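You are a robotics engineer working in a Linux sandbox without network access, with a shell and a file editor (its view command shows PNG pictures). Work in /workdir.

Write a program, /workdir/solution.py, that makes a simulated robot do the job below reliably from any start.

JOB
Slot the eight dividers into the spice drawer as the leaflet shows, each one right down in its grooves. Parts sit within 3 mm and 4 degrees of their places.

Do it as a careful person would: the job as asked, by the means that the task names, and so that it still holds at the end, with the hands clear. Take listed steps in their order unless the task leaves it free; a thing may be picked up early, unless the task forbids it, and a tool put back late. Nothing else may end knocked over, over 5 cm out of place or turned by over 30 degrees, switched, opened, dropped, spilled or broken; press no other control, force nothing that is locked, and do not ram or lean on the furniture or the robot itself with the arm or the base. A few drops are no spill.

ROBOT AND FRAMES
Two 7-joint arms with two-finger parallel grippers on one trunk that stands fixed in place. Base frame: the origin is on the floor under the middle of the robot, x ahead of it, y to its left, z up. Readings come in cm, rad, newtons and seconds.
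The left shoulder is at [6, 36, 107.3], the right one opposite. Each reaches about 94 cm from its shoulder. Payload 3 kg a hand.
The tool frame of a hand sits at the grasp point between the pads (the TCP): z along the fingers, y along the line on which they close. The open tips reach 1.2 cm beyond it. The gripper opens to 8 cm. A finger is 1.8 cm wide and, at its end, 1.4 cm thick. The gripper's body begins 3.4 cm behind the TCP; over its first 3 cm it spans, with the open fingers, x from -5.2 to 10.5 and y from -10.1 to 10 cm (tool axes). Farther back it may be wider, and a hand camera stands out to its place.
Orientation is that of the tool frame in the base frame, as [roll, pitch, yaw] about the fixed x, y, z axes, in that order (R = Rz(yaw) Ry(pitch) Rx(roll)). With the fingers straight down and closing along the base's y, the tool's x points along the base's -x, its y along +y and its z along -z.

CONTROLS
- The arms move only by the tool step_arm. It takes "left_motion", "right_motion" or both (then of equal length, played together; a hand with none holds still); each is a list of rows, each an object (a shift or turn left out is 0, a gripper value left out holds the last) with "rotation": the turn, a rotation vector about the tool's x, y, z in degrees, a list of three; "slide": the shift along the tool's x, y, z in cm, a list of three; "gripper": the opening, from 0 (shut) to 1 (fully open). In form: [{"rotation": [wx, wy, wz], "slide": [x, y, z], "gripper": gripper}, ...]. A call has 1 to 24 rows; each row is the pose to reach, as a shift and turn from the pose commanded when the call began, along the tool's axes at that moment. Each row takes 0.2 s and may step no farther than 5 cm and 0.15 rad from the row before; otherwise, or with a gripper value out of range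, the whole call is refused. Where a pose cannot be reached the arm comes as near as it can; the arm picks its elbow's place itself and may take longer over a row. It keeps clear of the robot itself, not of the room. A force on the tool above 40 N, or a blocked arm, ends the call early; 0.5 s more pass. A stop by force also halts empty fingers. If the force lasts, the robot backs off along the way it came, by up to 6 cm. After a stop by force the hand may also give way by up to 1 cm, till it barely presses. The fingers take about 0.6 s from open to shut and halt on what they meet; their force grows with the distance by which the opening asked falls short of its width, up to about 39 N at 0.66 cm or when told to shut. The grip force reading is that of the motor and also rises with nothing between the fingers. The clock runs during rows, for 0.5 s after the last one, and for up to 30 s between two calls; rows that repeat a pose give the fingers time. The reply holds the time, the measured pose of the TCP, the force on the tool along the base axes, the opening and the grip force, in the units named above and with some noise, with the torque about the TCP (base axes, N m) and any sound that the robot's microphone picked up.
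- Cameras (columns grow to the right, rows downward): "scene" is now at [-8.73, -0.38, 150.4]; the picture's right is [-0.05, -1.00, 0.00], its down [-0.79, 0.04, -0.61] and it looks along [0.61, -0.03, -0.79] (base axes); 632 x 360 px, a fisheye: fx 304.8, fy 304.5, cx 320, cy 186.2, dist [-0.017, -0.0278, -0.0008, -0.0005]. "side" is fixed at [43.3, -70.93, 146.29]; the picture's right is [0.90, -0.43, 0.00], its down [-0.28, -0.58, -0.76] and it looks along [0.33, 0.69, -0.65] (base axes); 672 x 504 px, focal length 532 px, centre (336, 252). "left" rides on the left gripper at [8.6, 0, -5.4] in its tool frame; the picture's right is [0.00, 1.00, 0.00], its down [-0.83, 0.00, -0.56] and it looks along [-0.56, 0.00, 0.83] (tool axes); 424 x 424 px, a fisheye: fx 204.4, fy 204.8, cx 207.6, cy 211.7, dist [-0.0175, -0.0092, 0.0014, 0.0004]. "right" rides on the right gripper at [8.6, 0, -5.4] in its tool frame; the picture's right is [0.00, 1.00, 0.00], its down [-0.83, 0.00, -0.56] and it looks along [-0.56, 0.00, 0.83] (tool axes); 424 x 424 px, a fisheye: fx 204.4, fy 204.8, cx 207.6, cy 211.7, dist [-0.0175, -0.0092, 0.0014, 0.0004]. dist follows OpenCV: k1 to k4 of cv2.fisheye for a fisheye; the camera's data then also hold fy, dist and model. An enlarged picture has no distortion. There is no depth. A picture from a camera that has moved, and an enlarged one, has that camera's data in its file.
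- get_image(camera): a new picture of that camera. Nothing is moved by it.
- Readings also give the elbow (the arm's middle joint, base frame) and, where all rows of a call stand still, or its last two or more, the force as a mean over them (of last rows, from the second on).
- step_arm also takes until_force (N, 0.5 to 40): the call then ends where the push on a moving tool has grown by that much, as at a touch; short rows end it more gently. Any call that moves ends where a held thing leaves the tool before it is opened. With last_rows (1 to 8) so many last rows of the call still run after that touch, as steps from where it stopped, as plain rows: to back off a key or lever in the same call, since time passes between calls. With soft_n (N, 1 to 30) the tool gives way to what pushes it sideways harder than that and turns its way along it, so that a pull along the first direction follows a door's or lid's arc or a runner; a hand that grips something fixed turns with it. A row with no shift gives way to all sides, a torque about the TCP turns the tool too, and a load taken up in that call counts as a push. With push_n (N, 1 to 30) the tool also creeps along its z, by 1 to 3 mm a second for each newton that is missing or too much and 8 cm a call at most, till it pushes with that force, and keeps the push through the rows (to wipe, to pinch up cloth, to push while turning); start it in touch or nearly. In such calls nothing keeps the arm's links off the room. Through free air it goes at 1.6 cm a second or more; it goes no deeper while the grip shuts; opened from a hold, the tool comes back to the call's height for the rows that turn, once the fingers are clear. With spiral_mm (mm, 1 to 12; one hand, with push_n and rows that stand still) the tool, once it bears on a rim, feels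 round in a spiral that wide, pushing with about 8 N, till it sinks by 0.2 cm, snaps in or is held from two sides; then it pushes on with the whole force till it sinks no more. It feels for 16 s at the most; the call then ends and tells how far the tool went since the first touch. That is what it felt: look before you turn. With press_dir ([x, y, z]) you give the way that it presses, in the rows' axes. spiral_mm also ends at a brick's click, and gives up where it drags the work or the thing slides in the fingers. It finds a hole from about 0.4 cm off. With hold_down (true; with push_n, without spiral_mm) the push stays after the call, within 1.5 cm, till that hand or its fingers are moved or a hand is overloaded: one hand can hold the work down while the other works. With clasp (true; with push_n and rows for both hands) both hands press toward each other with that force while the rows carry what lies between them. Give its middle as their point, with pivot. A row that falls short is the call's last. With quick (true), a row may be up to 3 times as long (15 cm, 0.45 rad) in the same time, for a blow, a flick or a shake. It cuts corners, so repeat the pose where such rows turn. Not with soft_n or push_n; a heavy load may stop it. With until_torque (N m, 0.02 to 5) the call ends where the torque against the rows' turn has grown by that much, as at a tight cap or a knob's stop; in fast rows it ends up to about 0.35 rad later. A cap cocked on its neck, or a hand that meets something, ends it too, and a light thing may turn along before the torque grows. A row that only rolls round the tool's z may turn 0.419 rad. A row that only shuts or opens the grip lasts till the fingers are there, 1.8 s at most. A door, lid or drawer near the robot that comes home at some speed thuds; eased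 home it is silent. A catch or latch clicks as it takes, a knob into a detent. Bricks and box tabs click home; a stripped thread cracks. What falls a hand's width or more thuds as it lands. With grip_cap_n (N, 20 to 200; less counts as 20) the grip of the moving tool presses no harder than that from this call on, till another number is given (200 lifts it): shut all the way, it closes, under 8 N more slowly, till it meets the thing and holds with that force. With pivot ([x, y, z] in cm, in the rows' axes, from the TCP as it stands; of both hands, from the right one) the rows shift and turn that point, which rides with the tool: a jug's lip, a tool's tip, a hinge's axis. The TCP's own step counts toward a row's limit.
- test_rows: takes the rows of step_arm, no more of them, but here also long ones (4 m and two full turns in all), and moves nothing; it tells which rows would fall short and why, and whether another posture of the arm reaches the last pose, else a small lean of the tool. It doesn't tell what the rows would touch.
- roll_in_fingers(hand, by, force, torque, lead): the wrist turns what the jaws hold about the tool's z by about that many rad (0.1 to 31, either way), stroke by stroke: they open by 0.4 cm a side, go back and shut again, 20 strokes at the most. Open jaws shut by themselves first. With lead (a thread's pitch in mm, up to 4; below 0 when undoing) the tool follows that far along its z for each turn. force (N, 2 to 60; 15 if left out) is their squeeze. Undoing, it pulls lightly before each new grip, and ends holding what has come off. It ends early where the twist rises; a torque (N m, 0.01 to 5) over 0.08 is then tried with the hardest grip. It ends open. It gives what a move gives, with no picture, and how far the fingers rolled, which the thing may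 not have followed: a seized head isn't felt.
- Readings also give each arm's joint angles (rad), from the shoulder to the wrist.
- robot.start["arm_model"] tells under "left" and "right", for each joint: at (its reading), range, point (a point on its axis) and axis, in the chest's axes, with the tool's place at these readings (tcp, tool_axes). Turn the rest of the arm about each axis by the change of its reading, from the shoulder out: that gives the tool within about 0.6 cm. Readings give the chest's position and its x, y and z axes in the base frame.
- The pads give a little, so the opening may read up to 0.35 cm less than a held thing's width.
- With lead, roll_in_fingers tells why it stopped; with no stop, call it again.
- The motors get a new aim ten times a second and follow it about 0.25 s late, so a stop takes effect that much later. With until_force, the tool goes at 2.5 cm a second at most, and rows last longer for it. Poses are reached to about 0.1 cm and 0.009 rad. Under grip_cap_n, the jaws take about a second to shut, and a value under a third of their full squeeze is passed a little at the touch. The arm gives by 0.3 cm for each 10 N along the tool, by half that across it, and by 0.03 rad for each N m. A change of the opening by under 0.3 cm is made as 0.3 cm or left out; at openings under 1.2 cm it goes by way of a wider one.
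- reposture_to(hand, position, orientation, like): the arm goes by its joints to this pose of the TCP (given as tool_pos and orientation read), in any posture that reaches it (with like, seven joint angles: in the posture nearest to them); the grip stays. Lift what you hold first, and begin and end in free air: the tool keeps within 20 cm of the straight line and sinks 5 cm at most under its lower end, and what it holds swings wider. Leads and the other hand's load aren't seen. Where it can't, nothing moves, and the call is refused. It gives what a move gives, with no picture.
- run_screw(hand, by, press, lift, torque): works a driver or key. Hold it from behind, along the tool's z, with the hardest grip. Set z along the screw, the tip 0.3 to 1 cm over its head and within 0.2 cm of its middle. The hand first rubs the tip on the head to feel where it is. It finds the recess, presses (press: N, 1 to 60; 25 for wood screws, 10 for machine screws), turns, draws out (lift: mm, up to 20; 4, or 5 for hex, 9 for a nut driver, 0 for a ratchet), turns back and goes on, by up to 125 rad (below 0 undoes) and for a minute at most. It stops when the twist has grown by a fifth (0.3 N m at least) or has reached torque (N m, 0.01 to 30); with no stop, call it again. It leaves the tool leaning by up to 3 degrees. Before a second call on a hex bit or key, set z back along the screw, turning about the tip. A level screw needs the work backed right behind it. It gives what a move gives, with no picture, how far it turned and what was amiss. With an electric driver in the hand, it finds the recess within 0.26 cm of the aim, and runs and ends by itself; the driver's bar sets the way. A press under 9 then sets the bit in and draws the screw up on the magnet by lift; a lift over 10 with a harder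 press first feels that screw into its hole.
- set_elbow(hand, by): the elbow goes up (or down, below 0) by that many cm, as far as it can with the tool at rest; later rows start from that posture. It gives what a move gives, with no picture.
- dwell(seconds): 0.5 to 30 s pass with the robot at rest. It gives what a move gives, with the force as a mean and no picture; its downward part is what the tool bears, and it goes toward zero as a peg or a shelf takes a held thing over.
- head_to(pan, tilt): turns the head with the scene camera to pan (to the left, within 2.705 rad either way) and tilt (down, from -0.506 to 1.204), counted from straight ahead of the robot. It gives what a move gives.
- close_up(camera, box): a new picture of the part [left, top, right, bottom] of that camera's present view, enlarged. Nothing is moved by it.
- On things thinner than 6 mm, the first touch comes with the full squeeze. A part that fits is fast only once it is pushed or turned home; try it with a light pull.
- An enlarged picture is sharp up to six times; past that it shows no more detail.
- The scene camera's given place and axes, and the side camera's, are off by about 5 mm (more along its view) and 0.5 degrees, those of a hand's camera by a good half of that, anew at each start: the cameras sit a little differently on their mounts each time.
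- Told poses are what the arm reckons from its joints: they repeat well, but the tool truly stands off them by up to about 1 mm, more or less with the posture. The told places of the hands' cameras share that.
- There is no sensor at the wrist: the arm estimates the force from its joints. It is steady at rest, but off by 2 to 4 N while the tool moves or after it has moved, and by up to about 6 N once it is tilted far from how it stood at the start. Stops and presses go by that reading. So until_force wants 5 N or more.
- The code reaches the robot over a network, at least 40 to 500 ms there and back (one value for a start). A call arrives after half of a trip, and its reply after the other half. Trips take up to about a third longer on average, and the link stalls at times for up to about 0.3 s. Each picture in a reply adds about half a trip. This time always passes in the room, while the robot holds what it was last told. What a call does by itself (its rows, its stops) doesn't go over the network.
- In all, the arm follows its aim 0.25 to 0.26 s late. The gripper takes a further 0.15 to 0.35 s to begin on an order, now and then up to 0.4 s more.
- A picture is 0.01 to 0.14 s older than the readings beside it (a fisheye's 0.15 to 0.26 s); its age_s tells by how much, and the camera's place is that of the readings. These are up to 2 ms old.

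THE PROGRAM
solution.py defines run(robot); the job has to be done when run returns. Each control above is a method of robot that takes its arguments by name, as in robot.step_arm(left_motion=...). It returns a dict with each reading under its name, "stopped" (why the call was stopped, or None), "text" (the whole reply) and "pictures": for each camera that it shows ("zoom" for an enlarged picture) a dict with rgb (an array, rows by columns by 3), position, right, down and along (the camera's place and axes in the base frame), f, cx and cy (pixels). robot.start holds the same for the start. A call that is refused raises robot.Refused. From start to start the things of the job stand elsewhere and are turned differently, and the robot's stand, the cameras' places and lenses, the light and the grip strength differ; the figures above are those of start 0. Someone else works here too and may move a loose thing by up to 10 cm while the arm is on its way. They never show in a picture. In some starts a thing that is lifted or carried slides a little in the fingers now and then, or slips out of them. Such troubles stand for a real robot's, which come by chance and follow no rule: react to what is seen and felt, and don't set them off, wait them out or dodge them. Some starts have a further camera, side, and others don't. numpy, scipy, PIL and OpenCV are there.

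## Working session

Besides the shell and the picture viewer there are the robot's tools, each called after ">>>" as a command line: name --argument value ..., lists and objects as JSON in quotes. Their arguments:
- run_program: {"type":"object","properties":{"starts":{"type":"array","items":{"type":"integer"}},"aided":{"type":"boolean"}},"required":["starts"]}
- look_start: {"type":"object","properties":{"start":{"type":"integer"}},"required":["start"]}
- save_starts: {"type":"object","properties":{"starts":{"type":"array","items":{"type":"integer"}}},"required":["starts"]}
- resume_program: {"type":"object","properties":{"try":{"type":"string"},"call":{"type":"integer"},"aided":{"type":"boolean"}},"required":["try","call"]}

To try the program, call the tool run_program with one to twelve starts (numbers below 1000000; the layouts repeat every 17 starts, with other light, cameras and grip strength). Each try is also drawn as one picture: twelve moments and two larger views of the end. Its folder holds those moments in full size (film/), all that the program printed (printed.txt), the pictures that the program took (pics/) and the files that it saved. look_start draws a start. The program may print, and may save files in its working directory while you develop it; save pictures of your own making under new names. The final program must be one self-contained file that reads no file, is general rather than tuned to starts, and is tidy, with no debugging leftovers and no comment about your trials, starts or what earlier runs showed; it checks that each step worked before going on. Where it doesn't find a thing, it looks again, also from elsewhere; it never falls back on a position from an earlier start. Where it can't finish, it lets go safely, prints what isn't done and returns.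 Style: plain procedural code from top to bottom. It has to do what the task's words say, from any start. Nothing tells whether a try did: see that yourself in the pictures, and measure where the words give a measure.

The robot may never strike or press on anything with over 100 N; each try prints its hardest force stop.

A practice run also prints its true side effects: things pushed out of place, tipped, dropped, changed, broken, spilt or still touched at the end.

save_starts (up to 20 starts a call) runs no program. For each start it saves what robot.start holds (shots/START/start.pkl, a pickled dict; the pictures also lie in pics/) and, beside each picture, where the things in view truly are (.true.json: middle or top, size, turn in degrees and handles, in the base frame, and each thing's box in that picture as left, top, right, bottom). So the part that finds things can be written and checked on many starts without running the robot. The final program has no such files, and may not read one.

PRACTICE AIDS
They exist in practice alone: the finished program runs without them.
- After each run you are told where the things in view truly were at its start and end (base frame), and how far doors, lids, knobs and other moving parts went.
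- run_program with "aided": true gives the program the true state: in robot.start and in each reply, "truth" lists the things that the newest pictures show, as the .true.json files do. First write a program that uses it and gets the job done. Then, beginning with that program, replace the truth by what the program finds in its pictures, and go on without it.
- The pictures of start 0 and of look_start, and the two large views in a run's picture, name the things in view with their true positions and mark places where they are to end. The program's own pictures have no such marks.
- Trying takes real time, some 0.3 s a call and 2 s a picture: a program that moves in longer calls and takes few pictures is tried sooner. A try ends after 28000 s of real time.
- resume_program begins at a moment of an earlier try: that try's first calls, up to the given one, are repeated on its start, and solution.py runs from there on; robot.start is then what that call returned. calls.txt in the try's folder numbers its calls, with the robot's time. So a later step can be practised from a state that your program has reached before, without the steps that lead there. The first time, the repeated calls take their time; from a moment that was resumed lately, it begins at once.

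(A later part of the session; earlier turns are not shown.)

```bash
cd /workdir; cat src/30_see.py
```

```text
# ---------------------------------------------------------------- seeing

def project(pic, points):
    """Columns and rows at which these points show in a picture."""
    x, y, z = np.moveaxis((points - pic["eye"][:3, 3]) @ pic["eye"][:3, :3], -1, 0)
    scale = 1 / np.maximum(z, 1e-3)
    if pic.get("model") == "fisheye":
        off = np.hypot(x, y) + 1e-9
        angle = np.arctan2(off, z)
        scale = angle * np.polyval([*pic["dist"][::-1], 1], angle ** 2) / off
    return np.stack([pic["f"] * x * scale + pic["cx"], pic.get("fy", pic["f"]) * y * scale + pic["cy"]], -1)


def in_view(pic, points):
    pixels = project(pic, points)
    ahead = unit(points - pic["eye"][:3, 3]) @ pic["eye"][:3, 2] > (0.56 if pic.get("model") == "fisheye" else 0.3)
    return ahead & (pixels > 3).all(-1) & (pixels < np.array(pic["rgb"].shape[1::-1]) - 4).all(-1)


def colours(pic, pixels):
    pixels = pixels.astype(np.float32)
    return cv2.remap(pic["rgb"], pixels[..., 0], pixels[..., 1], cv2.INTER_LINEAR, borderMode=cv2.BORDER_REPLICATE)


def cast(things, eye, rays):
    """Distance, stuff and normal of what each ray from the eye meets first, the table top included."""
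    stuff, normal = np.full(len(rays), DESK), np.tile([0.0, 0.0, 1.0], (len(rays), 1))
    with np.errstate(divide="ignore", invalid="ignore"):
        depth = np.where(rays[:, 2] < -1e-3, (TABLE - eye[2]) / rays[:, 2], 1e4)
        for item in things:
            origin = place(inv(item["pose"]), eye).astype(np.float32)
            local = (rays @ item["pose"][:3, :3]).astype(np.float32)
            low, high = (item["low"] - origin) / local, (item["high"] - origin) / local
            near = np.flatnonzero(np.minimum(low, high).max(1) < np.minimum(np.maximum(low, high).min(1), depth))
            normals = item["planes"][..., :3].transpose(1, 0, 2)
            facing = normals @ local[near].T
            reach = (item["planes"][..., 3].T - normals @ origin)[..., None] / facing
            entries = np.where(facing < 0, reach, -np.inf)
            entry = entries.max(0)
            entry[(entry < 0) | (entry >= np.where(facing >= 0, reach, np.inf).min(0))] = np.inf
            ray = np.flatnonzero(entry.min(0) < depth[near])
            first = entry[:, ray].argmin(0)
            face = entries[:, first, ray].argmax(0)
            depth[near[ray]], stuff[near[ray]] = entry[first, ray], item["faces"][first, face]
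            normal[near[ray]] = normals[face, first] @ item["pose"][:3, :3].T
    return depth, stuff, normal


def tone_of(stuff, normal):
    level = np.where(stuff == BAMBOO, normal[:, 2].clip(0), normal[:, 2] > 0.85)[:, None]
    return (TONE[stuff, 0] * (1 - level) + TONE[stuff, 1] * level) / TONE_SPREAD


def outline(pic, group, scene):
    """Points on those edges of the group that the picture should show, with the change of tone across each."""
    eye = pic["eye"][:3, 3]
    edges = np.concatenate([place(item["pose"], item["edges"]) for item in group])
    run, sight = edges[:, 1] - edges[:, 0], edges.mean(1) - eye
    span = norm(np.cross(run, sight), axis=1) / (sight ** 2).sum(1) * pic["f"]
    count = np.where(span > 2.5, np.minimum(np.ceil(span / 6), 5 * norm(run, axis=1) + 3), 0).astype(int)
    edge = np.repeat(np.arange(len(edges)), count)
    share = (np.concatenate([np.arange(n) for n in count]) + 0.5) / count[edge]
    points = edges[edge, 0] + share[:, None] * run[edge]
    keep = np.intersect1d(np.flatnonzero(in_view(pic, points)), np.unique(points.round(2), True, axis=0)[1])
    points, along, length = points[keep], unit(run[edge[keep]]), norm(run[edge[keep]], axis=1)
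    across, distance = unit(np.cross(along, points - eye)), norm(points - eye, axis=1)
    pixel = project(pic, points)
    lengthwise = unit(project(pic, points + 0.01 * along) - pixel)
    crosswise = (project(pic, points + 0.01 * across) - pixel) / 0.01
    crosswise -= lengthwise * (crosswise * lengthwise).sum(1, keepdims=True)
    size = 1 / np.maximum(norm(crosswise, axis=1), 1e-3)
    hits = [cast(scene + pic["hands"], eye, unit(points + by * size[:, None] * across - eye))
            for by in (-0.02, 0.02, -1.5, 1.5)]
    gap = np.minimum(hits[0][0], hits[1][0]) - distance
    keep = abs(gap) < 0.05
    for depth, stuff, _ in hits[2:]:
        keep &= (stuff != HAND) | (depth > distance)
    for (depth, stuff, normal), (other_depth, other_stuff, other_normal) in (hits[:2], hits[2:]):
        keep &= (stuff != other_stuff) | ((normal * other_normal).sum(1) < 0.9) | (abs(depth - other_depth) > 1)
    marks = {"point": points, "across": across, "size": size, "pixel": pixel, "lengthwise": lengthwise,
             "crosswise": unit(crosswise), "change": tone_of(*hits[3][1:]) - tone_of(*hits[2][1:]),
             "worth": np.where(length < 0.7, 3, 1), "either": (hits[2][1] == BAMBOO) & (hits[3][1] == BAMBOO)}
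    return {name: values[keep] for name, values in marks.items()}


def scan(pic, marks, reach):
    """Across each edge point, every half pixel: the slope of the colour, and its part that is as expected."""
    steps = np.arange(-2 * reach, 2 * reach + 1) / 2
    line = marks["pixel"][:, None] + steps[:, None] * marks["crosswise"][:, None]
    strip = np.mean([colours(pic, line + by * marks["lengthwise"][:, None]) for by in range(-2, 3)], axis=0)
    slope = 2 * gaussian_filter1d(strip, 1.6, axis=1, order=1, mode="nearest")
    tones = slope / (gaussian_filter1d(strip, 2, axis=1, mode="nearest") + 8) @ TO_TONE / TONE_SPREAD
    expected = (tones * unit(marks["change"])[:, None]).sum(2)
    return steps, norm(slope, axis=2), np.where(marks["either"][:, None], abs(tones[..., 0]), expected)


def find_edges(pic, marks, reach):
    """Adds to the marks how far off (cm) the nearest fitting edge in the picture lies, and how much it counts."""
    steps, slope, expected = scan(pic, marks, reach + 2)
    clear = norm(marks["change"], axis=1)
    peak = (slope >= np.roll(slope, 1, 1)) & (slope > np.roll(slope, -1, 1)) & (abs(steps) <= reach) & (slope > 2.5)
    peak &= (expected > 0.04) | (clear[:, None] < 1.2)
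    merit = peak * np.minimum(slope, 25) * np.exp(-1.5 * (steps / reach) ** 2)
    best = merit.argmax(1).clip(1, len(steps) - 2)
    before, at, after = (slope[np.arange(len(best)), best + by] for by in (-1, 0, 1))
    marks["off"] = (steps[best] + 0.25 * (before - after) / np.minimum(before - 2 * at + after, -1e-6)) * marks["size"]
    marks["weight"] = peak.any(1) * np.minimum(at / 12, 1) * np.clip(clear, 0.5, 1)
    return marks


def leverage(marks, pose):
    """How far each edge point moves across its edge for a shift along, or a turn about, the axes of a pose."""
    turning = np.cross(marks["point"] - pose[:3, 3], marks["across"])
    return np.hstack([marks["across"] @ pose[:3, :3], turning @ pose[:3, :3]])


def outlines(pics, group, scene):
    pairs = [(pic, outline(pic, group, scene)) for pic in pics]
    return [(pic, marks) for pic, marks in pairs if len(marks["size"])]


def sweep(pics, group, scene, ranges, slack=0.0):
    """Moves the group, within these ranges along and about its axes, to where most of its edges are met."""
    free = np.flatnonzero(ranges)
    ticks = np.array(list(itertools.product(np.linspace(-1, 1, 17), repeat=len(free))), np.float32)
    grid, votes = ticks * np.asarray(ranges, np.float32)[free], np.zeros(len(ticks))
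    for pic, marks in outlines(pics, group, scene):
        lever = (leverage(marks, group[0]["pose"])[:, free] / marks["size"][:, None]).astype(np.float32)
        farthest = abs(lever) @ grid[-1]
        reach = int(min(farthest.max(), 160)) + 6
        steps, _, expected = scan(pic, marks, reach)
        weights = norm(marks["change"], axis=1).clip(0, 2) * marks["worth"]
        for row, arm, blur, weight in zip(expected, lever, farthest / 16 + slack / marks["size"], weights):
            row = gaussian_filter1d(maximum_filter1d(np.tanh(row / 0.3).clip(-0.2, 1), 1 + 2 * int(blur)), 1 + blur)
            votes += weight * np.interp(grid @ arm, steps, row - row.mean(), 0, 0)
    step = np.zeros(6)
    step[free] = grid[np.argmax(votes - 0.01 * np.ptp(votes) * (ticks ** 2).sum(1))]
    move_together(group, group[0]["pose"] @ nudge(step))


def solve(lever, off, spread, weight, strayed, play):
    """The step that best removes the offsets, heeding no outliers, for a thing that has strayed from its anchor."""
    lever, off, step = lever / spread[:, None], off / spread, np.zeros(len(play))
    for width in (6, 3, 2, 1.5, 1.5):
        trust = weight / (1 + ((off - lever @ step) / width) ** 2) / 6
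        step = np.linalg.solve(lever.T * trust @ lever + np.diag(play ** -2.0),
                               lever.T * trust @ off - strayed / play ** 2)
    return step


def joined(all_marks):
    """Offsets, their spreads and their weights, of several pictures in one row."""
    off, size, weight = (np.concatenate([m[name] for m in all_marks]) for name in ("off", "size", "weight"))
    return off, np.hypot(0.5 * size, 0.008), weight


def support(pics, group, scene):
    """The share of the group's clear edges that the pictures show just where they are expected."""
    met = clear = 0
    for pic, marks in outlines(pics, group, scene):
        marks = find_edges(pic, marks, 2)
        counts = norm(marks["change"], axis=1) > 1.5
        met += (counts & (marks["weight"] > 0) & (abs(marks["off"]) < np.hypot(marks["size"], 0.02))).sum()
        clear += counts.sum()
    return met / (clear + 5)


def fit(pics, group, scene, play, anchor=None, reaches=(5, 3, 2, 2)):
    """Moves the group onto the edges in the pictures, staying near the anchor pose; returns its support."""
    anchor = group[0]["pose"] if anchor is None else anchor
    for reach in reaches:
        found = [find_edges(pic, marks, reach) for pic, marks in outlines(pics, group, scene)]
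        if not found:
            return 0.0
        pose = group[0]["pose"]
        lever = np.vstack([leverage(marks, pose) for marks in found])
        move_together(group, pose @ nudge(solve(lever, *joined(found), step_between(anchor, pose), play)))
    return support(pics, group, scene)


def agreement(pics, group, scene):
    """How closely the pictures show the edges of the group, from 0 to 1, with the short ones counting more."""
    found = [find_edges(pic, marks, 4) for pic, marks in outlines(pics, group, scene)]
    if not found:
        return 0.0
    off, spread, weight = joined(found)
    worth = np.concatenate([marks["worth"] for marks in found])
    return (worth * weight * np.exp(-0.5 * (off / spread) ** 2 / worth)).sum() / worth.sum()


def best_fit(pics, group, scene, play, guesses):
    """Fits the group from each guess: a pose, the sweeps from there and a handicap. It is left at the best."""
    tried = []
    for pose, sweeps, handicap in guesses:
        move_together(group, pose)
        for ranges in sweeps:
            sweep(pics, group, scene, ranges)
        fit(pics, group, scene, play)
        tried.append((agreement(pics, group, scene) - handicap, group[0]["pose"]))
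    move_together(group, max(tried, key=lambda trial: trial[0])[1])
    log('   tried', np.round([t[0] for t in tried], 2))  # DBG
    return support(pics, group, scene)


def fit_held(pics, part, scene):
    """Moves a divider onto its edges in the pictures of the hand that holds it; returns its support."""
    group = [handle(pics[0]["tool"]), part]
    sweep(pics, group, scene, (0, 0.35, 0, 0, 0, 0.012))
    pose, near, far = group[0]["pose"], (0.4, 0, 0.2, 0, 0.03, 0), (1.4, 0, 0.8, 0, 0.14, 0)
    return best_fit(pics, group, scene, IN_FINGERS, [(pose, [], 0), (pose, [near], 0.03), (pose, [far, near], 0.06)])


def turn_right_way(pics, part, flips, handicap=0.0):
    """Turns a divider's pose by that one of the flips after which the pictures show its slots best."""
    depth = -HEIGHT / 2 + (0.5 if part["kind"] == "long" else -0.5)
    spots = np.array([[[x + aside, 0, depth] for aside in (-0.9, 0, 0.9)] for x in SLOTS[part["kind"]]])
    poses, contrasts = [part["pose"] @ flip for flip in flips], []
    for pose in poses:
        contrast = 0.0
        for pic in pics:
            points = place(pose, spots + [0, THICK / 2 * np.sign(place(inv(pose), pic["eye"][:3, 3])[1]), 0])
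            tones = plan_tones(pic, points)
            contrast += (norm(tones[:, ::2] - tones[:, 1:2], axis=2).min(1) * in_view(pic, points).all(1)).mean()
        contrasts.append(contrast - handicap * bool(contrasts))
    log('   flips', np.round(contrasts, 1))  # DBG
    part["pose"] = poses[np.argmax(contrasts)]


def plan_grid(x_range, y_range, z, cell):
    x, y = np.meshgrid(np.arange(*x_range, cell), np.arange(*y_range, cell), indexing="ij")
    return np.dstack([x, y, np.full(x.shape, z)])


def plan_tones(pic, grid):
    """The tones that the picture shows at the points of a grid."""
    return np.log(colours(pic, project(pic, grid)) + 8) @ TO_TONE / TONE_SPREAD


def candidates(pic, group, middle, within, yaws):
    """The likeliest poses of a group near a spot on the table, by matching how it would look from above."""
    cell, half, z, eye = 0.5, norm(group[0]["high"][:2]) + 2, TABLE + TOP, pic["eye"][:3, 3]
    centre = middle - (middle - eye[:2]) * TOP / 2 / (eye[2] - TABLE)
    grid, patch = (plan_grid(*(centre + np.array([[-size], [size]])).T, z, cell) for size in (half + within, half))
    seen = cv2.GaussianBlur(plan_tones(pic, grid).astype(np.float32), (0, 0), 1.0)
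    rays, found = unit(patch.reshape(-1, 3) - eye), []
    for yaw in yaws:
        move_together(group, frame(*middle, TABLE, yaw))
        _, stuff, normal = cast(group, eye, rays)
        model = cv2.GaussianBlur(tone_of(stuff, normal).reshape(patch.shape).astype(np.float32), (0, 0), 1.0)
        mask = cv2.dilate((stuff != DESK).reshape(patch.shape[:2]).astype(np.float32), np.ones((7, 7)))
        likeness = np.nan_to_num(cv2.matchTemplate(seen, model, cv2.TM_CCOEFF_NORMED, mask=mask), posinf=0)
        _, score, _, (col, row) = cv2.minMaxLoc(likeness)
        found.append((score, frame(*(middle + grid[row, col, :2] - patch[0, 0, :2]), TABLE, yaw)))
    return sorted(found, key=lambda pair: -pair[0])


def search(pic, group, others, spots, within):
    """Looks for a group round these spots, apart from the others, and leaves it at the best pose; returns its support."""
    tried = []
    for spot in spots:
        _, rough = candidates(pic, group, np.array(spot), within, range(0, 360, 10))[0]
        taken = any(norm((rough - other["pose"])[:2, 3]) < 8 for other in others)
        for score, pose in candidates(pic, group, rough[:2, 3], 4, range(0, 360, 6))[:4]:
            move_together(group, pose)
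            sweep([pic], group, group + others, (2, 2, 0, 0, 0, 0.08))
            share = fit([pic], group, group + others, ROUGHLY_ON_TABLE) - taken
            tried.append((share + score, share, group[0]["pose"]))
    _, share, pose = max(tried, key=lambda trial: trial[0])
    move_together(group, pose)
    return share


def table_edge(pic, before):
    """Where along x the table's front edge runs: the strongest step from the floor's tone to a warmer one."""
    x, y = pic["eye"][:2, 3]
    grid = plan_grid((x - 16, before), (y - 15, y + 15), TABLE, 0.25)
    tones = np.where(in_view(pic, grid)[..., None], plan_tones(pic, grid), np.nan)
    slope = gaussian_filter1d(tones, 2, axis=0, order=1, mode="nearest")
    step = np.median(np.nan_to_num(slope[..., 1]), axis=1)
    return grid[step.argmax(), 0, 0], step.max()


def heights(scene, edge, grid):
    """How high the known things, on a table with this front edge, stand at the points of a grid."""
    eye = grid.mean((0, 1)) + [0, 0, 2000]
    rays = unit(grid.reshape(-1, 3) - eye)
    chart = (eye[2] + cast(scene, eye, rays)[0] * rays[:, 2]).reshape(grid.shape[:2]).astype(np.float32)
    chart[(grid[..., 0] < edge - 1.5) & (chart < TABLE + 0.1)] = 0
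    return chart


def read_off(chart, grid, points):
    """The values that a chart over a grid has under these points."""
    index = np.rint((points[..., :2] - grid[0, 0, :2]) / (grid[1, 0, 0] - grid[0, 0, 0])).astype(int)
    return chart[index[..., 0].clip(0, len(grid) - 1), index[..., 1].clip(0, grid.shape[1] - 1)]


def stray_bamboo(pic, scene, grid):
    """Along the rays through a grid: how much the picture speaks for a further divider, and from what height on."""
    eye = pic["eye"][:3, 3]
    rays = unit(grid.reshape(-1, 3) - eye)
    depth, stuff, normal = cast(scene + pic["hands"], eye, rays)
    stuff, level = stuff.reshape(grid.shape[:2]), normal[:, 2].reshape(grid.shape[:2]) > 0.85
    light, warm, green = cv2.GaussianBlur(plan_tones(pic, grid) * TONE_SPREAD, (0, 0), 1).transpose(2, 0, 1)
    seen = in_view(pic, grid) & (stuff != HAND)
    desk = seen & (stuff == DESK) & (warm > np.percentile(warm[seen], 40))
    light, green = light - np.median(light[desk]), green - np.median(green[desk])
    bamboo = np.clip((green + 0.03 * light.clip(0, 0.5) - 0.028) / 0.015, -1, 1)
    known = cv2.dilate(np.isin(stuff, (BAMBOO, SLOT, GREEN)).astype(np.uint8), np.ones((3, 3))) > 0
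    worth = np.where(known, 0.1 + 0.5 * (light > 0.2) * ~level, 1)
    gain = seen * np.where(bamboo > 0, bamboo * worth, bamboo)
    return gain.astype(np.float32), (eye[2] + depth * rays[:, 2]).reshape(stuff.shape)


def stray_score(views, grid, ground, part, centres, turns):
    """How much stray bamboo a divider covers in all views at each of these places, low down and clear of the ground."""
    half = LENGTH[part["kind"]] / 2 - 0.3
    lattice = np.array([[x, 0, z] for x in np.linspace(-half, half, 12) for z in (-2.2, 0, 2.2)])
    points = centres[:, None] + lattice @ turns.transpose(0, 2, 1)
    score = -2.0 * (points[..., 2] < read_off(ground, grid, points)).mean(1)
    score -= np.interp(centres[:, 2] - TABLE, (-5, 0, 8.5, 20), (2, 0, 0.2, 6))
    for eye, gain, behind in views:
        through = eye + (points - eye) * (grid[0, 0, 2] - eye[2]) / (points[..., 2:] - eye[2])
        area = abs(np.cross(through[:, -3] - through[:, 0], through[:, 2] - through[:, 0])[:, 2])
        shown = points[..., 2] > read_off(behind, grid, through) - 0.3
        score += (read_off(gain, grid, through) * shown).mean(1) * (area / 2 / half + THICK) / HEIGHT / len(views)
    return score


def stray_pose(views, grid, ground, part, roll, spot, chance):
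    """A pose near a spot at which a divider explains the stray bamboo, by a random search that narrows down."""
    half = LENGTH[part["kind"]] / 2
    centres = chance.normal(spot, [1 + half / 4, 1 + half / 4, 2], (4000, 3))
    turns = Rotation.from_euler("xyz", chance.normal([roll, 0, 0], [15, 200 / half, 999], (4000, 3)), degrees=True)
    for spread in np.geomspace(2, 0.1, 14):
        blurred = [(eye, cv2.GaussianBlur(gain, (0, 0), 1.5 * spread), behind) for eye, gain, behind in views]
        best = np.repeat(np.argsort(-stray_score(blurred, grid, ground, part, centres, turns.as_matrix()))[:40], 20)
        steps = chance.normal(0, spread / 2, (len(best), 6)) * [1, 1, 1, 1 / 3, 1 / half, 1 / half]
        centres, turns = centres[best] + steps[:, :3], turns[best] * Rotation.from_rotvec(steps[:, 3:])
    return nudge(np.append(centres[0], turns[0].as_rotvec())) @ frame(z=HEIGHT / 2)


def fit_loose(pics, part, scene, edge, chance):
    """Finds how a divider lies that has fallen near its last pose; returns how well edges and colours bear it out."""
    last, tried = part["pose"][:2, 3], []
    grid = plan_grid(*(last + np.array([[-36], [36]])).T, TABLE + 3, 0.25)
    views = [(pic["eye"][:3, 3], *stray_bamboo(pic, scene, grid)) for pic in pics]
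    ground = cv2.erode(heights(scene, edge, grid), np.ones((3, 3)))
    likely = cv2.GaussianBlur(np.mean([gain.clip(0.1) - 0.099 for _, gain, _ in views], axis=0), (0, 0), 8)
    likely = (likely * np.exp(-(norm(grid[..., :2] - last, axis=2) / 16) ** 2)).ravel() ** 2
    spots = chance.choice(grid.reshape(-1, 3), 16, p=likely / likely.sum())
    poses = [stray_pose(views, grid, ground, part, roll, spot, chance) for roll, spot in zip((0, 45, 90, 135) * 4, spots)]
    for _ in range(2):
        for part["pose"] in poses:
            fit(pics, [part], scene + [part], LOOSE, reaches=(6, 4, 3, 2))
            turn_right_way(pics, part, FLIPS)
            fit(pics, [part], scene + [part], LOOSE, reaches=(4, 3, 2, 2))
            score = stray_score(views, grid, ground, part, centre_of(part)[None], part["pose"][None, :3, :3])[0]
            score -= any(norm(centre_of(part) - centre_of(item)) < 1 for item in scene if item["kind"] == part["kind"])
            tried.append((agreement(pics, [part], scene + [part]) + score, part["pose"]))
        tried.sort(key=lambda trial: -trial[0])
        poses = [pose @ frame(x=by * LENGTH[part["kind"]] / 6) for _, pose in tried[:3] for by in (-1, 0, 1)]
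    part["pose"] = tried[0][1]
    return tried[0][0]
```

```bash
cd /workdir; cat src/40_robot.py src/50_plan.py
```

```text
# ---------------------------------------------------------------- the robot

class Trouble(Exception):
    """A step did not go as planned."""


def pose_in(reading, hand):
    roll, pitch, yaw = np.degrees(reading[hand + "_orientation"])
    return frame(*reading[hand + "_tool_pos"], yaw, pitch, roll)


def tool(job, hand):
    return pose_in(job["now"], hand)


def opening(job, hand):
    return job["now"][hand + "_gripper_width"]


def twist(job, hand, poses):
    """The tool's heading in degrees, and how far that lies from the middle of the range of the last joint."""
    out = poses[..., :2, 3] - job["shoulder"][hand][:2]
    middle = np.degrees(np.arctan2(out[..., 1], out[..., 0])) - 45 * SIDE[hand]
    off = wrapped(np.degrees(np.arctan2(-poses[..., 0, 1], poses[..., 1, 1])) - middle)
    return middle + off, off


def margin(job, hand, poses):
    """How much nearer than its utmost reach the arm has these tool poses, in cm."""
    back = poses[..., :3, 3] - 20.7 * poses[..., :3, 2] - job["shoulder"][hand]
    along = (back * poses[..., :3, 2]).sum(-1)
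    spare = 71.9 - np.hypot(along, np.sqrt((back ** 2).sum(-1) - along ** 2) - 8.8)
    return np.minimum(spare, (156 - abs(twist(job, hand, poses)[1])) / 3)


def rows_to(job, hand, goal, pace):
    """Rows along the straight way to a pose, eased at both ends and turning the way that the wrist allows."""
    start = tool(job, hand)
    turn = twist(job, hand, goal)[0] - twist(job, hand, start)[0]
    rest = step_between(np.eye(4), goal @ frame(yaw=turn) @ inv(start))[3:]
    shift = goal[:3, 3] - start[:3, 3]
    count = int(np.ceil(1.5 * max(norm(shift) / pace, (abs(np.radians(turn)) + norm(rest)) / 0.14, 0.1)))
    rows = []
    for t in np.arange(1, min(count, 22) + 1) / count:
        t = t * t * (3 - 2 * t)
        pose = nudge(np.append([0, 0, 0], t * rest)) @ start @ frame(yaw=-t * turn)
        pose[:3, 3] = start[:3, 3] + t * shift
        step = step_between(start, pose)
        rows.append({"slide": step[:3].tolist(), "rotation": np.degrees(step[3:]).tolist()})
    return rows, count <= 22


def move(job, hand, goal, pace=4.8, grip=None, rest=0, **limits):
    """Takes the tool to a pose, at most so many cm a row; tells whether it went all the way without a stop."""
    for _ in range(5):
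        rows, last = rows_to(job, hand, goal, pace)
        rows += rows[-1:] * (rest * last)
        if grip is not None:
            rows[0] = dict(rows[0], gripper=grip)
        job["now"] = job["robot"].step_arm(**{hand + "_motion": rows}, **limits)
        log('  move', hand, say(goal @ DOWN), 'err', np.round(step_between(goal, tool(job, hand)) * [1, 1, 1, 100, 100, 100], 2), job['now'][hand + '_force'], job['now'][hand + '_moment'], opening(job, hand), job['now'][hand + '_finger_force'], job['now']['stopped'], job['now']['text'][-200:] if 'thud' in job['now']['text'] or 'sound' in job['now']['text'] else '')  # DBG
        if job["now"]["stopped"] or last:
            break
    return not job["now"]["stopped"]


def go(job, hand, goal, **how):
    """A move through free air, which must arrive."""
    free = move(job, hand, goal, **how)
    off = step_between(goal, tool(job, hand))
    if not free or norm(off[:3]) > 1 or norm(off[3:]) > 0.05:
        raise Trouble(f"the {hand} hand did not get where it was sent")


def settle(job, hand, goal):
    """Corrects the tool's pose until its readings agree closely with the goal."""
    for _ in range(3):
        off = step_between(goal, tool(job, hand))
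        if norm(off[:2]) < 0.05 and abs(off[2]) < 0.12 and abs(off[3:]).max() < 0.0045:
            break
        go(job, hand, goal)


def press_down(job, hand, goal):
    """Lowers the tool toward a pose until something bears it; past a mere brush it goes on in a short, slow step."""
    free = job["now"][hand + "_force"][2]
    for _ in range(4):
        if move(job, hand, goal, pace=0.5, until_force=7, rest=2):
            break
        above = tool(job, hand)[2, 3] - goal[2, 3]
        go(job, hand, raised(tool(job, hand), -np.clip(above, 0, 0.3)), pace=0.1, rest=2)
        if above < 0.5 or job["now"][hand + "_force"][2] - free > 6:
            break


def set_grip(job, hand, width):
    job["now"] = job["robot"].step_arm(**{hand + "_motion": [{"gripper": width / 8}]})
    log('  grip', hand, opening(job, hand), job['now'][hand + '_finger_force'], job['now'][hand + '_force'], job['now']['stopped'])  # DBG


def free_hands(job):
    return [hand for hand in SIDE if not job["held"] or job["held"]["hand"] != hand]


def other(hand):
    return "left" if hand == "right" else "right"


def lift_clear(job, hand):
    """Takes a hand straight up until it, and a divider in it, pass over everything."""
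    lowest = tool(job, hand)[2, 3] - 4.1
    if hand not in free_hands(job):
        lowest = min(lowest, corners_of(job["held"]["part"], tool(job, hand) @ inv(job["held"]["grip"]))[:, 2].min())
    if lowest < TABLE + 9:
        move(job, hand, raised(tool(job, hand), TABLE + 9.8 - lowest), pace=2.5)


def let_go(job, hand):
    """Opens the fingers a little and draws them straight back."""
    set_grip(job, hand, min(opening(job, hand) + 1.2, 8))
    move(job, hand, tool(job, hand) @ frame(z=-5), pace=2.5)


def park(job, hand):
    """Takes a hand up and aside, out of the head's sight line and of the other arm's way."""
    aside = frame(52, 46 * SIDE[hand], 108) @ DOWN
    if norm(tool(job, hand)[:3, 3] - aside[:3, 3]) > 2:
        lift_clear(job, hand)
        move(job, hand, aside)


def use(job, hand):
    """Clears the other arm out of this one's way."""
    park(job, other(hand))


def picture(job, camera, within=None, points=None):
    """A new picture: the camera's whole view, or the part of an earlier one round these points, enlarged."""
    if within is None:
        reply = job["robot"].get_image(camera=camera)
        pic = dict(reply["pictures"][camera])
        pic['truth'] = reply.get('truth')  # DBG
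    else:
        pixels, size = project(within, points), np.array(within["rgb"].shape[1::-1])
        half = np.clip(np.ptp(pixels, axis=0) / 2, size[0] / 12, size / 2)
        middle = np.clip((pixels.min(0) + pixels.max(0)) / 2, half, size - half)
        box = np.append(middle - half, middle + half).astype(int).tolist()
        pic = dict(job["robot"].close_up(camera=camera, box=box)["pictures"]["zoom"])
    pic["rgb"], pic["eye"] = np.asarray(pic["rgb"], np.float32), np.eye(4)
    pic["eye"][:3] = np.column_stack([pic[name] for name in ("right", "down", "along", "position")])
    pic["hands"] = [make_hand(tool(job, hand), opening(job, hand)) for hand in SIDE]
    if camera in SIDE:
        pic["tool"] = tool(job, camera)
        pic["eye"] = pic["tool"] @ job["mount"][camera] @ inv(pic["tool"]) @ pic["eye"]
    keep(pic)  # DBG
    return pic


# ---------------------------------------------------------------- planning

def seat(drawer_pose, slot):
    """The pose of the divider that stands right down in this place of the leaflet."""
    _, x, y, heading = slot
    return drawer_pose @ frame(x, y, TOP, heading)


def seats(drawer_pose, slot):
    """The ways round in which a divider fits its place."""
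    return [seat(drawer_pose, slot) @ frame(yaw=turn) for turn in ((0,) if slot[0] == "short" else (0, 180))]


def grips(kind):
    """Tool poses on a divider's top edge that leave the fingers room in the drawer, and how awkward each is."""
    poses, costs = [], []
    for (back, cost), heading, lean in itertools.product(HOLDS[kind], (0, 180), (0, 7, -7, 14, -14)):
        pose = frame(yaw=heading) @ frame(-back, 0, -BITE, pitch=-lean) @ DOWN
        if min(abs(pose[0, 3] - SLOTS[kind])) > 1.5:
            poses.append(pose)
            costs.append(cost + abs(lean) / 7)
    return np.array(poses), np.array(costs)


def ease_of(job, hand, poses):
    """How well the arm reaches these poses and the places right above them."""
    spare = np.minimum(margin(job, hand, poses), margin(job, hand, raised(poses, 10)))
    return np.where(spare < 0.7, spare - 100, np.minimum(spare, 2.5) * 2 + np.minimum(spare, 5) / 2)


def best_ways(job, part, slot, drawer_poses):
    """For each pose of the drawer: the ease of the best way to take a divider to its place, and that way."""
    held = job["held"] if job["held"] and job["held"]["part"] is part else None
    poses, costs = (held["grip"][None], 0) if held else grips(part["kind"])
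    if job["loose"] and not held:
        costs = costs + 15 * ~has_room(*ground_round(job, part, job["loose"]), part["pose"] @ poses, THICK + 1.6)
    ways, ease = [], []
    for hand in [held["hand"]] if held else SIDE:
        taking = np.inf if held else ease_of(job, hand, part["pose"] @ poses)
        for goal in seats(np.eye(4), slot):
            ease.append(np.minimum(taking, ease_of(job, hand, drawer_poses[:, None] @ (goal @ poses))) - costs)
            ways += [(hand, grip, goal) for grip in poses]
    ease = np.hstack(ease)
    return ease.max(1), [ways[i] for i in ease.argmax(1)]


def best_way(job, part, slot):
    """With the drawer where it is: the ease, the hand, its grip and the divider's pose in the drawer."""
    [ease], [way] = best_ways(job, part, slot, job["drawer"][0]["pose"][None])
    return ease, *way


def gap(item, poses, others):
    """The least distance, seen from above, between a thing at each of these poses and the other things."""
    own = poses[:, None, :2, :3] @ corners_of(item, np.eye(4))[..., None]
    own = own[..., 0] + poses[:, None, :2, 3]
    least = np.full(len(poses), np.inf)
    for other in others:
        axes = np.concatenate([poses[:, :2, :2], np.broadcast_to(other["pose"][:2, :2], (len(poses), 2, 2))], axis=2)
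        mine, theirs = own @ axes, corners_of(other)[:, :2] @ axes
        apart = np.maximum(mine.min(1) - theirs.max(1), theirs.min(1) - mine.max(1))
        least = np.minimum(least, apart.max(1))
    return least


def standing(job):
    """All that is known to stand on the table beside the drawer."""
    return [item for group in job["stands"] for item in group]


def eases(job, slots, drawer_poses):
    """For each of these places and each pose of the drawer: how easily a divider of its kind is put in."""
    parts = [job["held"]["part"]] if job["held"] else standing(job)
    return np.array([np.max([best_ways(job, part, slot, drawer_poses)[0] for part in parts
                             if part["kind"] == slot[0]], axis=0) for slot in slots])


def worst_ease(job, slots, drawer_poses):
    return eases(job, slots, drawer_poses).min(0)


def slides(job):
    """The poses to which the drawer can be slid, clear of the other things and safe on the table, and their efforts."""
    drawer = job["drawer"][0]
    start, rear = levelled(drawer["pose"]), corners_of(drawer, job["home"])[:, 0].max()
    shifts = np.array(list(itertools.product(np.arange(-24, 25, 1.5), range(-12, 13, 2), range(-30, 31, 5))))
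    for share in (1, 0.25, 0.5, 0.75, 1):
        poses = np.tile(start, (len(shifts), 1, 1))
        poses[:, :3, :3] = start[:3, :3] @ Rotation.from_rotvec(share * np.radians(shifts) * [0, 0, 1]).as_matrix()
        poses[:, :2, 3] += share * shifts[:, :2]
        ahead = poses[:, 0] @ np.column_stack([corners_of(drawer, np.eye(4)), np.ones(8)]).T
        rests = poses[:, 0] @ np.array([[x, y, 0, 1] for x in (-12, 12) for y in (-10, 10)]).T
        fine = (ahead.max(1) < max(rear, corners_of(drawer, start)[:, 0].max()) + 0.01) & (rests.min(1) >= job["edge"])
        for item in standing(job) + job["loose"]:
            fine &= gap(drawer, poses, [item]) > min(gap(drawer, start[None], [item])[0], 1.2) - 0.01
        fine |= ~shifts.any(1)
        shifts, poses = shifts[fine], poses[fine]
    return poses, abs(shifts) @ [0.03, 0.06, 0.06]


def drawer_spot(job, slots):
    """The pose to which the drawer can be slid and at which these places are easiest to reach, and that ease."""
    poses, efforts = slides(job)
    ease = eases(job, slots, poses)
    best = np.argmax(ease.min(0) + ease.mean(0) - efforts)
    log('spot', say(poses[best]), np.round(ease[:, best], 1), len(poses), 'now', eases(job, slots, levelled(job['drawer'][0]['pose'])[None])[:, 0].round(1))  # DBG
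    return poses[best], ease[:, best].min()


def wall_grip(job, goal):
    """The hand and its pose on a wall of the drawer that reach well and slide it to a pose with the least twisting."""
    across = (-14.2, -8.4, -2.8, 2.8, 8.4, 14.2)
    walls = [(x, -12.6, 0, 2.8) for x in across] + [(x, 11.8, 0, 1.2) for x in across]
    walls += [(x, y, 90, 1.2) for x in (-17.2, 17.2) for y in (-7.6, 0, 7.6)]
    ends, options = np.array([levelled(job["drawer"][0]["pose"]), goal]), []
    right, back, turning = unit(step_between(*ends)[[0, 1, 5]] * [1, 1, 13])
    for hand, (x, y, heading, width), turn, lean in itertools.product(free_hands(job), walls, (0, 180), (0, 8, -8)):
        grip = frame(x, y, RIM - 0.1, heading + turn) @ frame(pitch=-lean) @ DOWN
        fingers = thing("fingers", [board(0, (-1, 1), (-width / 2 - 3, width / 2 + 3), (0, 1), HAND)])
        room = gap(fingers, ends @ grip, standing(job) + job["loose"]).min()
        if room > 0.3 and np.ptp(twist(job, hand, ends @ grip)[0]) < 120:
            twisting, leading = abs(13 * turning - x * back + (y + 2) * right), x * right + (y + 2) * back
            ease = ease_of(job, hand, ends @ grip).min() - abs(lean) / 4 - 0.5 * twisting + 0.1 * leading
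            options.append((ease, hand, grip, width))
    ease, hand, grip, width = max(options, key=lambda option: option[0], default=(-100, None, None, None))
    if ease < -50:
        raise Trouble("the drawer is out of reach")
    return hand, grip, width


def hand_blocks(width):
    """The low and high corners of fingertip, finger, palm and camera, on one side of a hand that is this far open."""
    return np.array([[(-0.9, width / 2 - 0.7, -1), (0.9, width / 2 + 1.4, 1.2)],
                     [(-1.2, width / 2, -3.3), (1.2, width / 2 + 2.6, -1)],
                     [(-2.6, 0, -12), (2.6, 10.1, -3.2)], [(-6.5, 0, -12), (10.5, 2, -4.4)]])


def lattice(blocks, pitch):
    """Points all through these blocks and through their mirror images across y."""
    ticks = [[np.linspace(a, b, 1 + int(np.ceil((b - a) / pitch))) for a, b in zip(*block)] for block in blocks]
    points = np.array([point for axes in ticks for point in itertools.product(*axes)])
    return np.vstack([points, points * [1, -1, 1]])


def clearance(blocks, poses, points):
    """How far each block of a hand, at each of these poses, is from each point."""
    local = (points - poses[:, None, :3, 3]) @ poses[:, :3, :3]
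    local[..., 1] = abs(local[..., 1])
    return np.array([norm(local - local.clip(low, high), axis=2) for low, high in blocks])


def flat_grips(kind):
    """Tool poses that take a divider across its height, and how awkward each is."""
    leans = (0, 12, -12, 24, -24, 36, -36, 50, -50, 66, -66, 82, -82)
    options = list(itertools.product(FLAT_HOLDS[kind], (-1, 1), (-90, 90), (0, 180), leans, (1.2, 1.02, 0.4, -0.2)))
    poses = np.array([frame(end * x, 0, -HEIGHT / 2, roll=face) @ frame(0, 0, 0, heading, lean) @ frame(z=back) @ DOWN
                      for x, end, face, heading, lean, back in options])
    edge = lattice([[(-LENGTH[kind] / 2, 0.075, 0), (LENGTH[kind] / 2, 0.225, 0)]], 0.16)
    distances = clearance(hand_blocks(HEIGHT), poses, edge)
    touch = (distances[0] == 0).sum(1) * 0.15 * 0.16
    costs = np.array([4 + x / 6 + abs(lean) / 12 for x, _, _, _, lean, _ in options]) - 2 * np.minimum(touch, 1.1)
    fine = (touch > 0.55) & (distances[2:].min((0, 2)) > 0.6)
    return poses[fine], costs[fine]


def width_of(grip):
    return HEIGHT if abs(grip[2, 1]) > 0.7 else THICK


def ground_round(job, part, scene):
    """A grid round a divider, and how high the things of the scene stand on its points or right beside them."""
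    grid = plan_grid(*(centre_of(part)[:2] + np.array([[-36], [36]])).T, TABLE, 0.2)
    return grid, cv2.dilate(heights(scene, job["edge"], grid), np.ones((3, 3)))


def has_room(grid, ground, poses, width):
    """Whether the hand, this far open, comes down to each of these poses clear of the ground's heights."""
    soles, fine = hand_blocks(width), poses[:, 2, 2] < -0.64
    soles[:, 0, 2] = soles[:, 1, 2]
    for back in (0, 2, 4.5, 7):
        points = (lattice(soles, 0.6) - [0, 0, back]) @ poses[fine, :3, :3].transpose(0, 2, 1) + poses[fine, None, :3, 3]
        fine[fine] = (points[..., 2] - read_off(ground, grid, points) > -0.12).all(1)
    return fine


def placing(job, hand, poses, slot):
    """How easily this hand gets a divider that it holds at each of these poses into its place."""
    return ease_of(job, hand, np.array(seats(job["drawer"][0]["pose"], slot))[:, None] @ poses).max(0).clip(-10)


def meeting(job, giver, grip, slot):
    """How a divider that is held across its height is best passed on over the drawer, both hands leaning toward each
    other: the ease of it, the other hand's grip and the divider's pose."""
    taker, (poses, costs), options = other(giver), grips(slot[0]), []
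    room = clearance(hand_blocks(3), poses, place(grip, lattice(hand_blocks(HEIGHT), 2))).min((0, 2))
    merits = placing(job, taker, poses, slot) - costs + np.interp(room, (0, 0.6, 0.9, 4), (-200, -70, -8, -5))
    spots = np.array(list(itertools.product((12, 9, 6), (0, 15, -15, 30, -30))))
    places = np.array([frame(job["edge"] + x, 0, TABLE + 22, yaw) for x, yaw in spots])
    for then, merit in zip(poses, merits):
        up, left, turn = -unit(then[:3, 2] + grip[:3, 2]), SIDE[giver] * unit(then[:3, 2] - grip[:3, 2]), np.eye(4)
        turn[:3, :3] = np.cross(left, up), left, up
        meetings = raised(places @ turn, LENGTH[slot[0]] / 2 * abs(up[0]))
        ease = np.minimum(ease_of(job, giver, meetings @ grip), ease_of(job, taker, meetings @ then)).clip(None, 5)
        ease += abs(spots - spots[0]) @ [-0.3, -0.1]
        options.append((merit + ease.max(), then, meetings[ease.argmax()]))
    return max(options, key=lambda option: option[0])


def pick_up_ways(job, part, slot, scene):
    """The ways to take a loose divider, best first: the hand, its grip and how far it stands askew to that grip."""
    (grid, ground), options = ground_round(job, part, but(part, scene)), []
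    for (poses, costs), sink, tilt in ((grips(part["kind"]), 0, 14), (flat_grips(part["kind"]), 0.3, 8)):
        for roll in (0, -1, 1, -2, 2):
            askew = frame(z=sink * abs(roll), roll=tilt * roll)
            room = has_room(grid, ground, part["pose"] @ poses @ askew, width_of(poses[0]) + 1.6)
            for hand in SIDE:
                ease = ease_of(job, hand, part["pose"] @ poses @ askew) - costs - 2 * abs(roll)
                options += [(ease[i], hand, poses[i], askew) for i in np.flatnonzero(room & (ease > -50))]
    ways = []
    for ease, hand, grip, askew in sorted(options, key=lambda option: -option[0])[:200]:
        upright = width_of(grip) == THICK
        ease += placing(job, hand, grip[None], slot)[0] if upright else meeting(job, hand, grip, slot)[0]
        if ease > -50:
            ways.append((ease + job["chance"].normal(0, 0.2 * job["mishaps"]), hand, grip, askew))
    ways.sort(key=lambda way: -way[0])
    log('pick_up_way', len(options), len(ways), [(round(o[0], 1), o[1], say(o[2]), say(o[3])) for o in ways[:1]])  # DBG
    return [way[1:] for way in ways]
```

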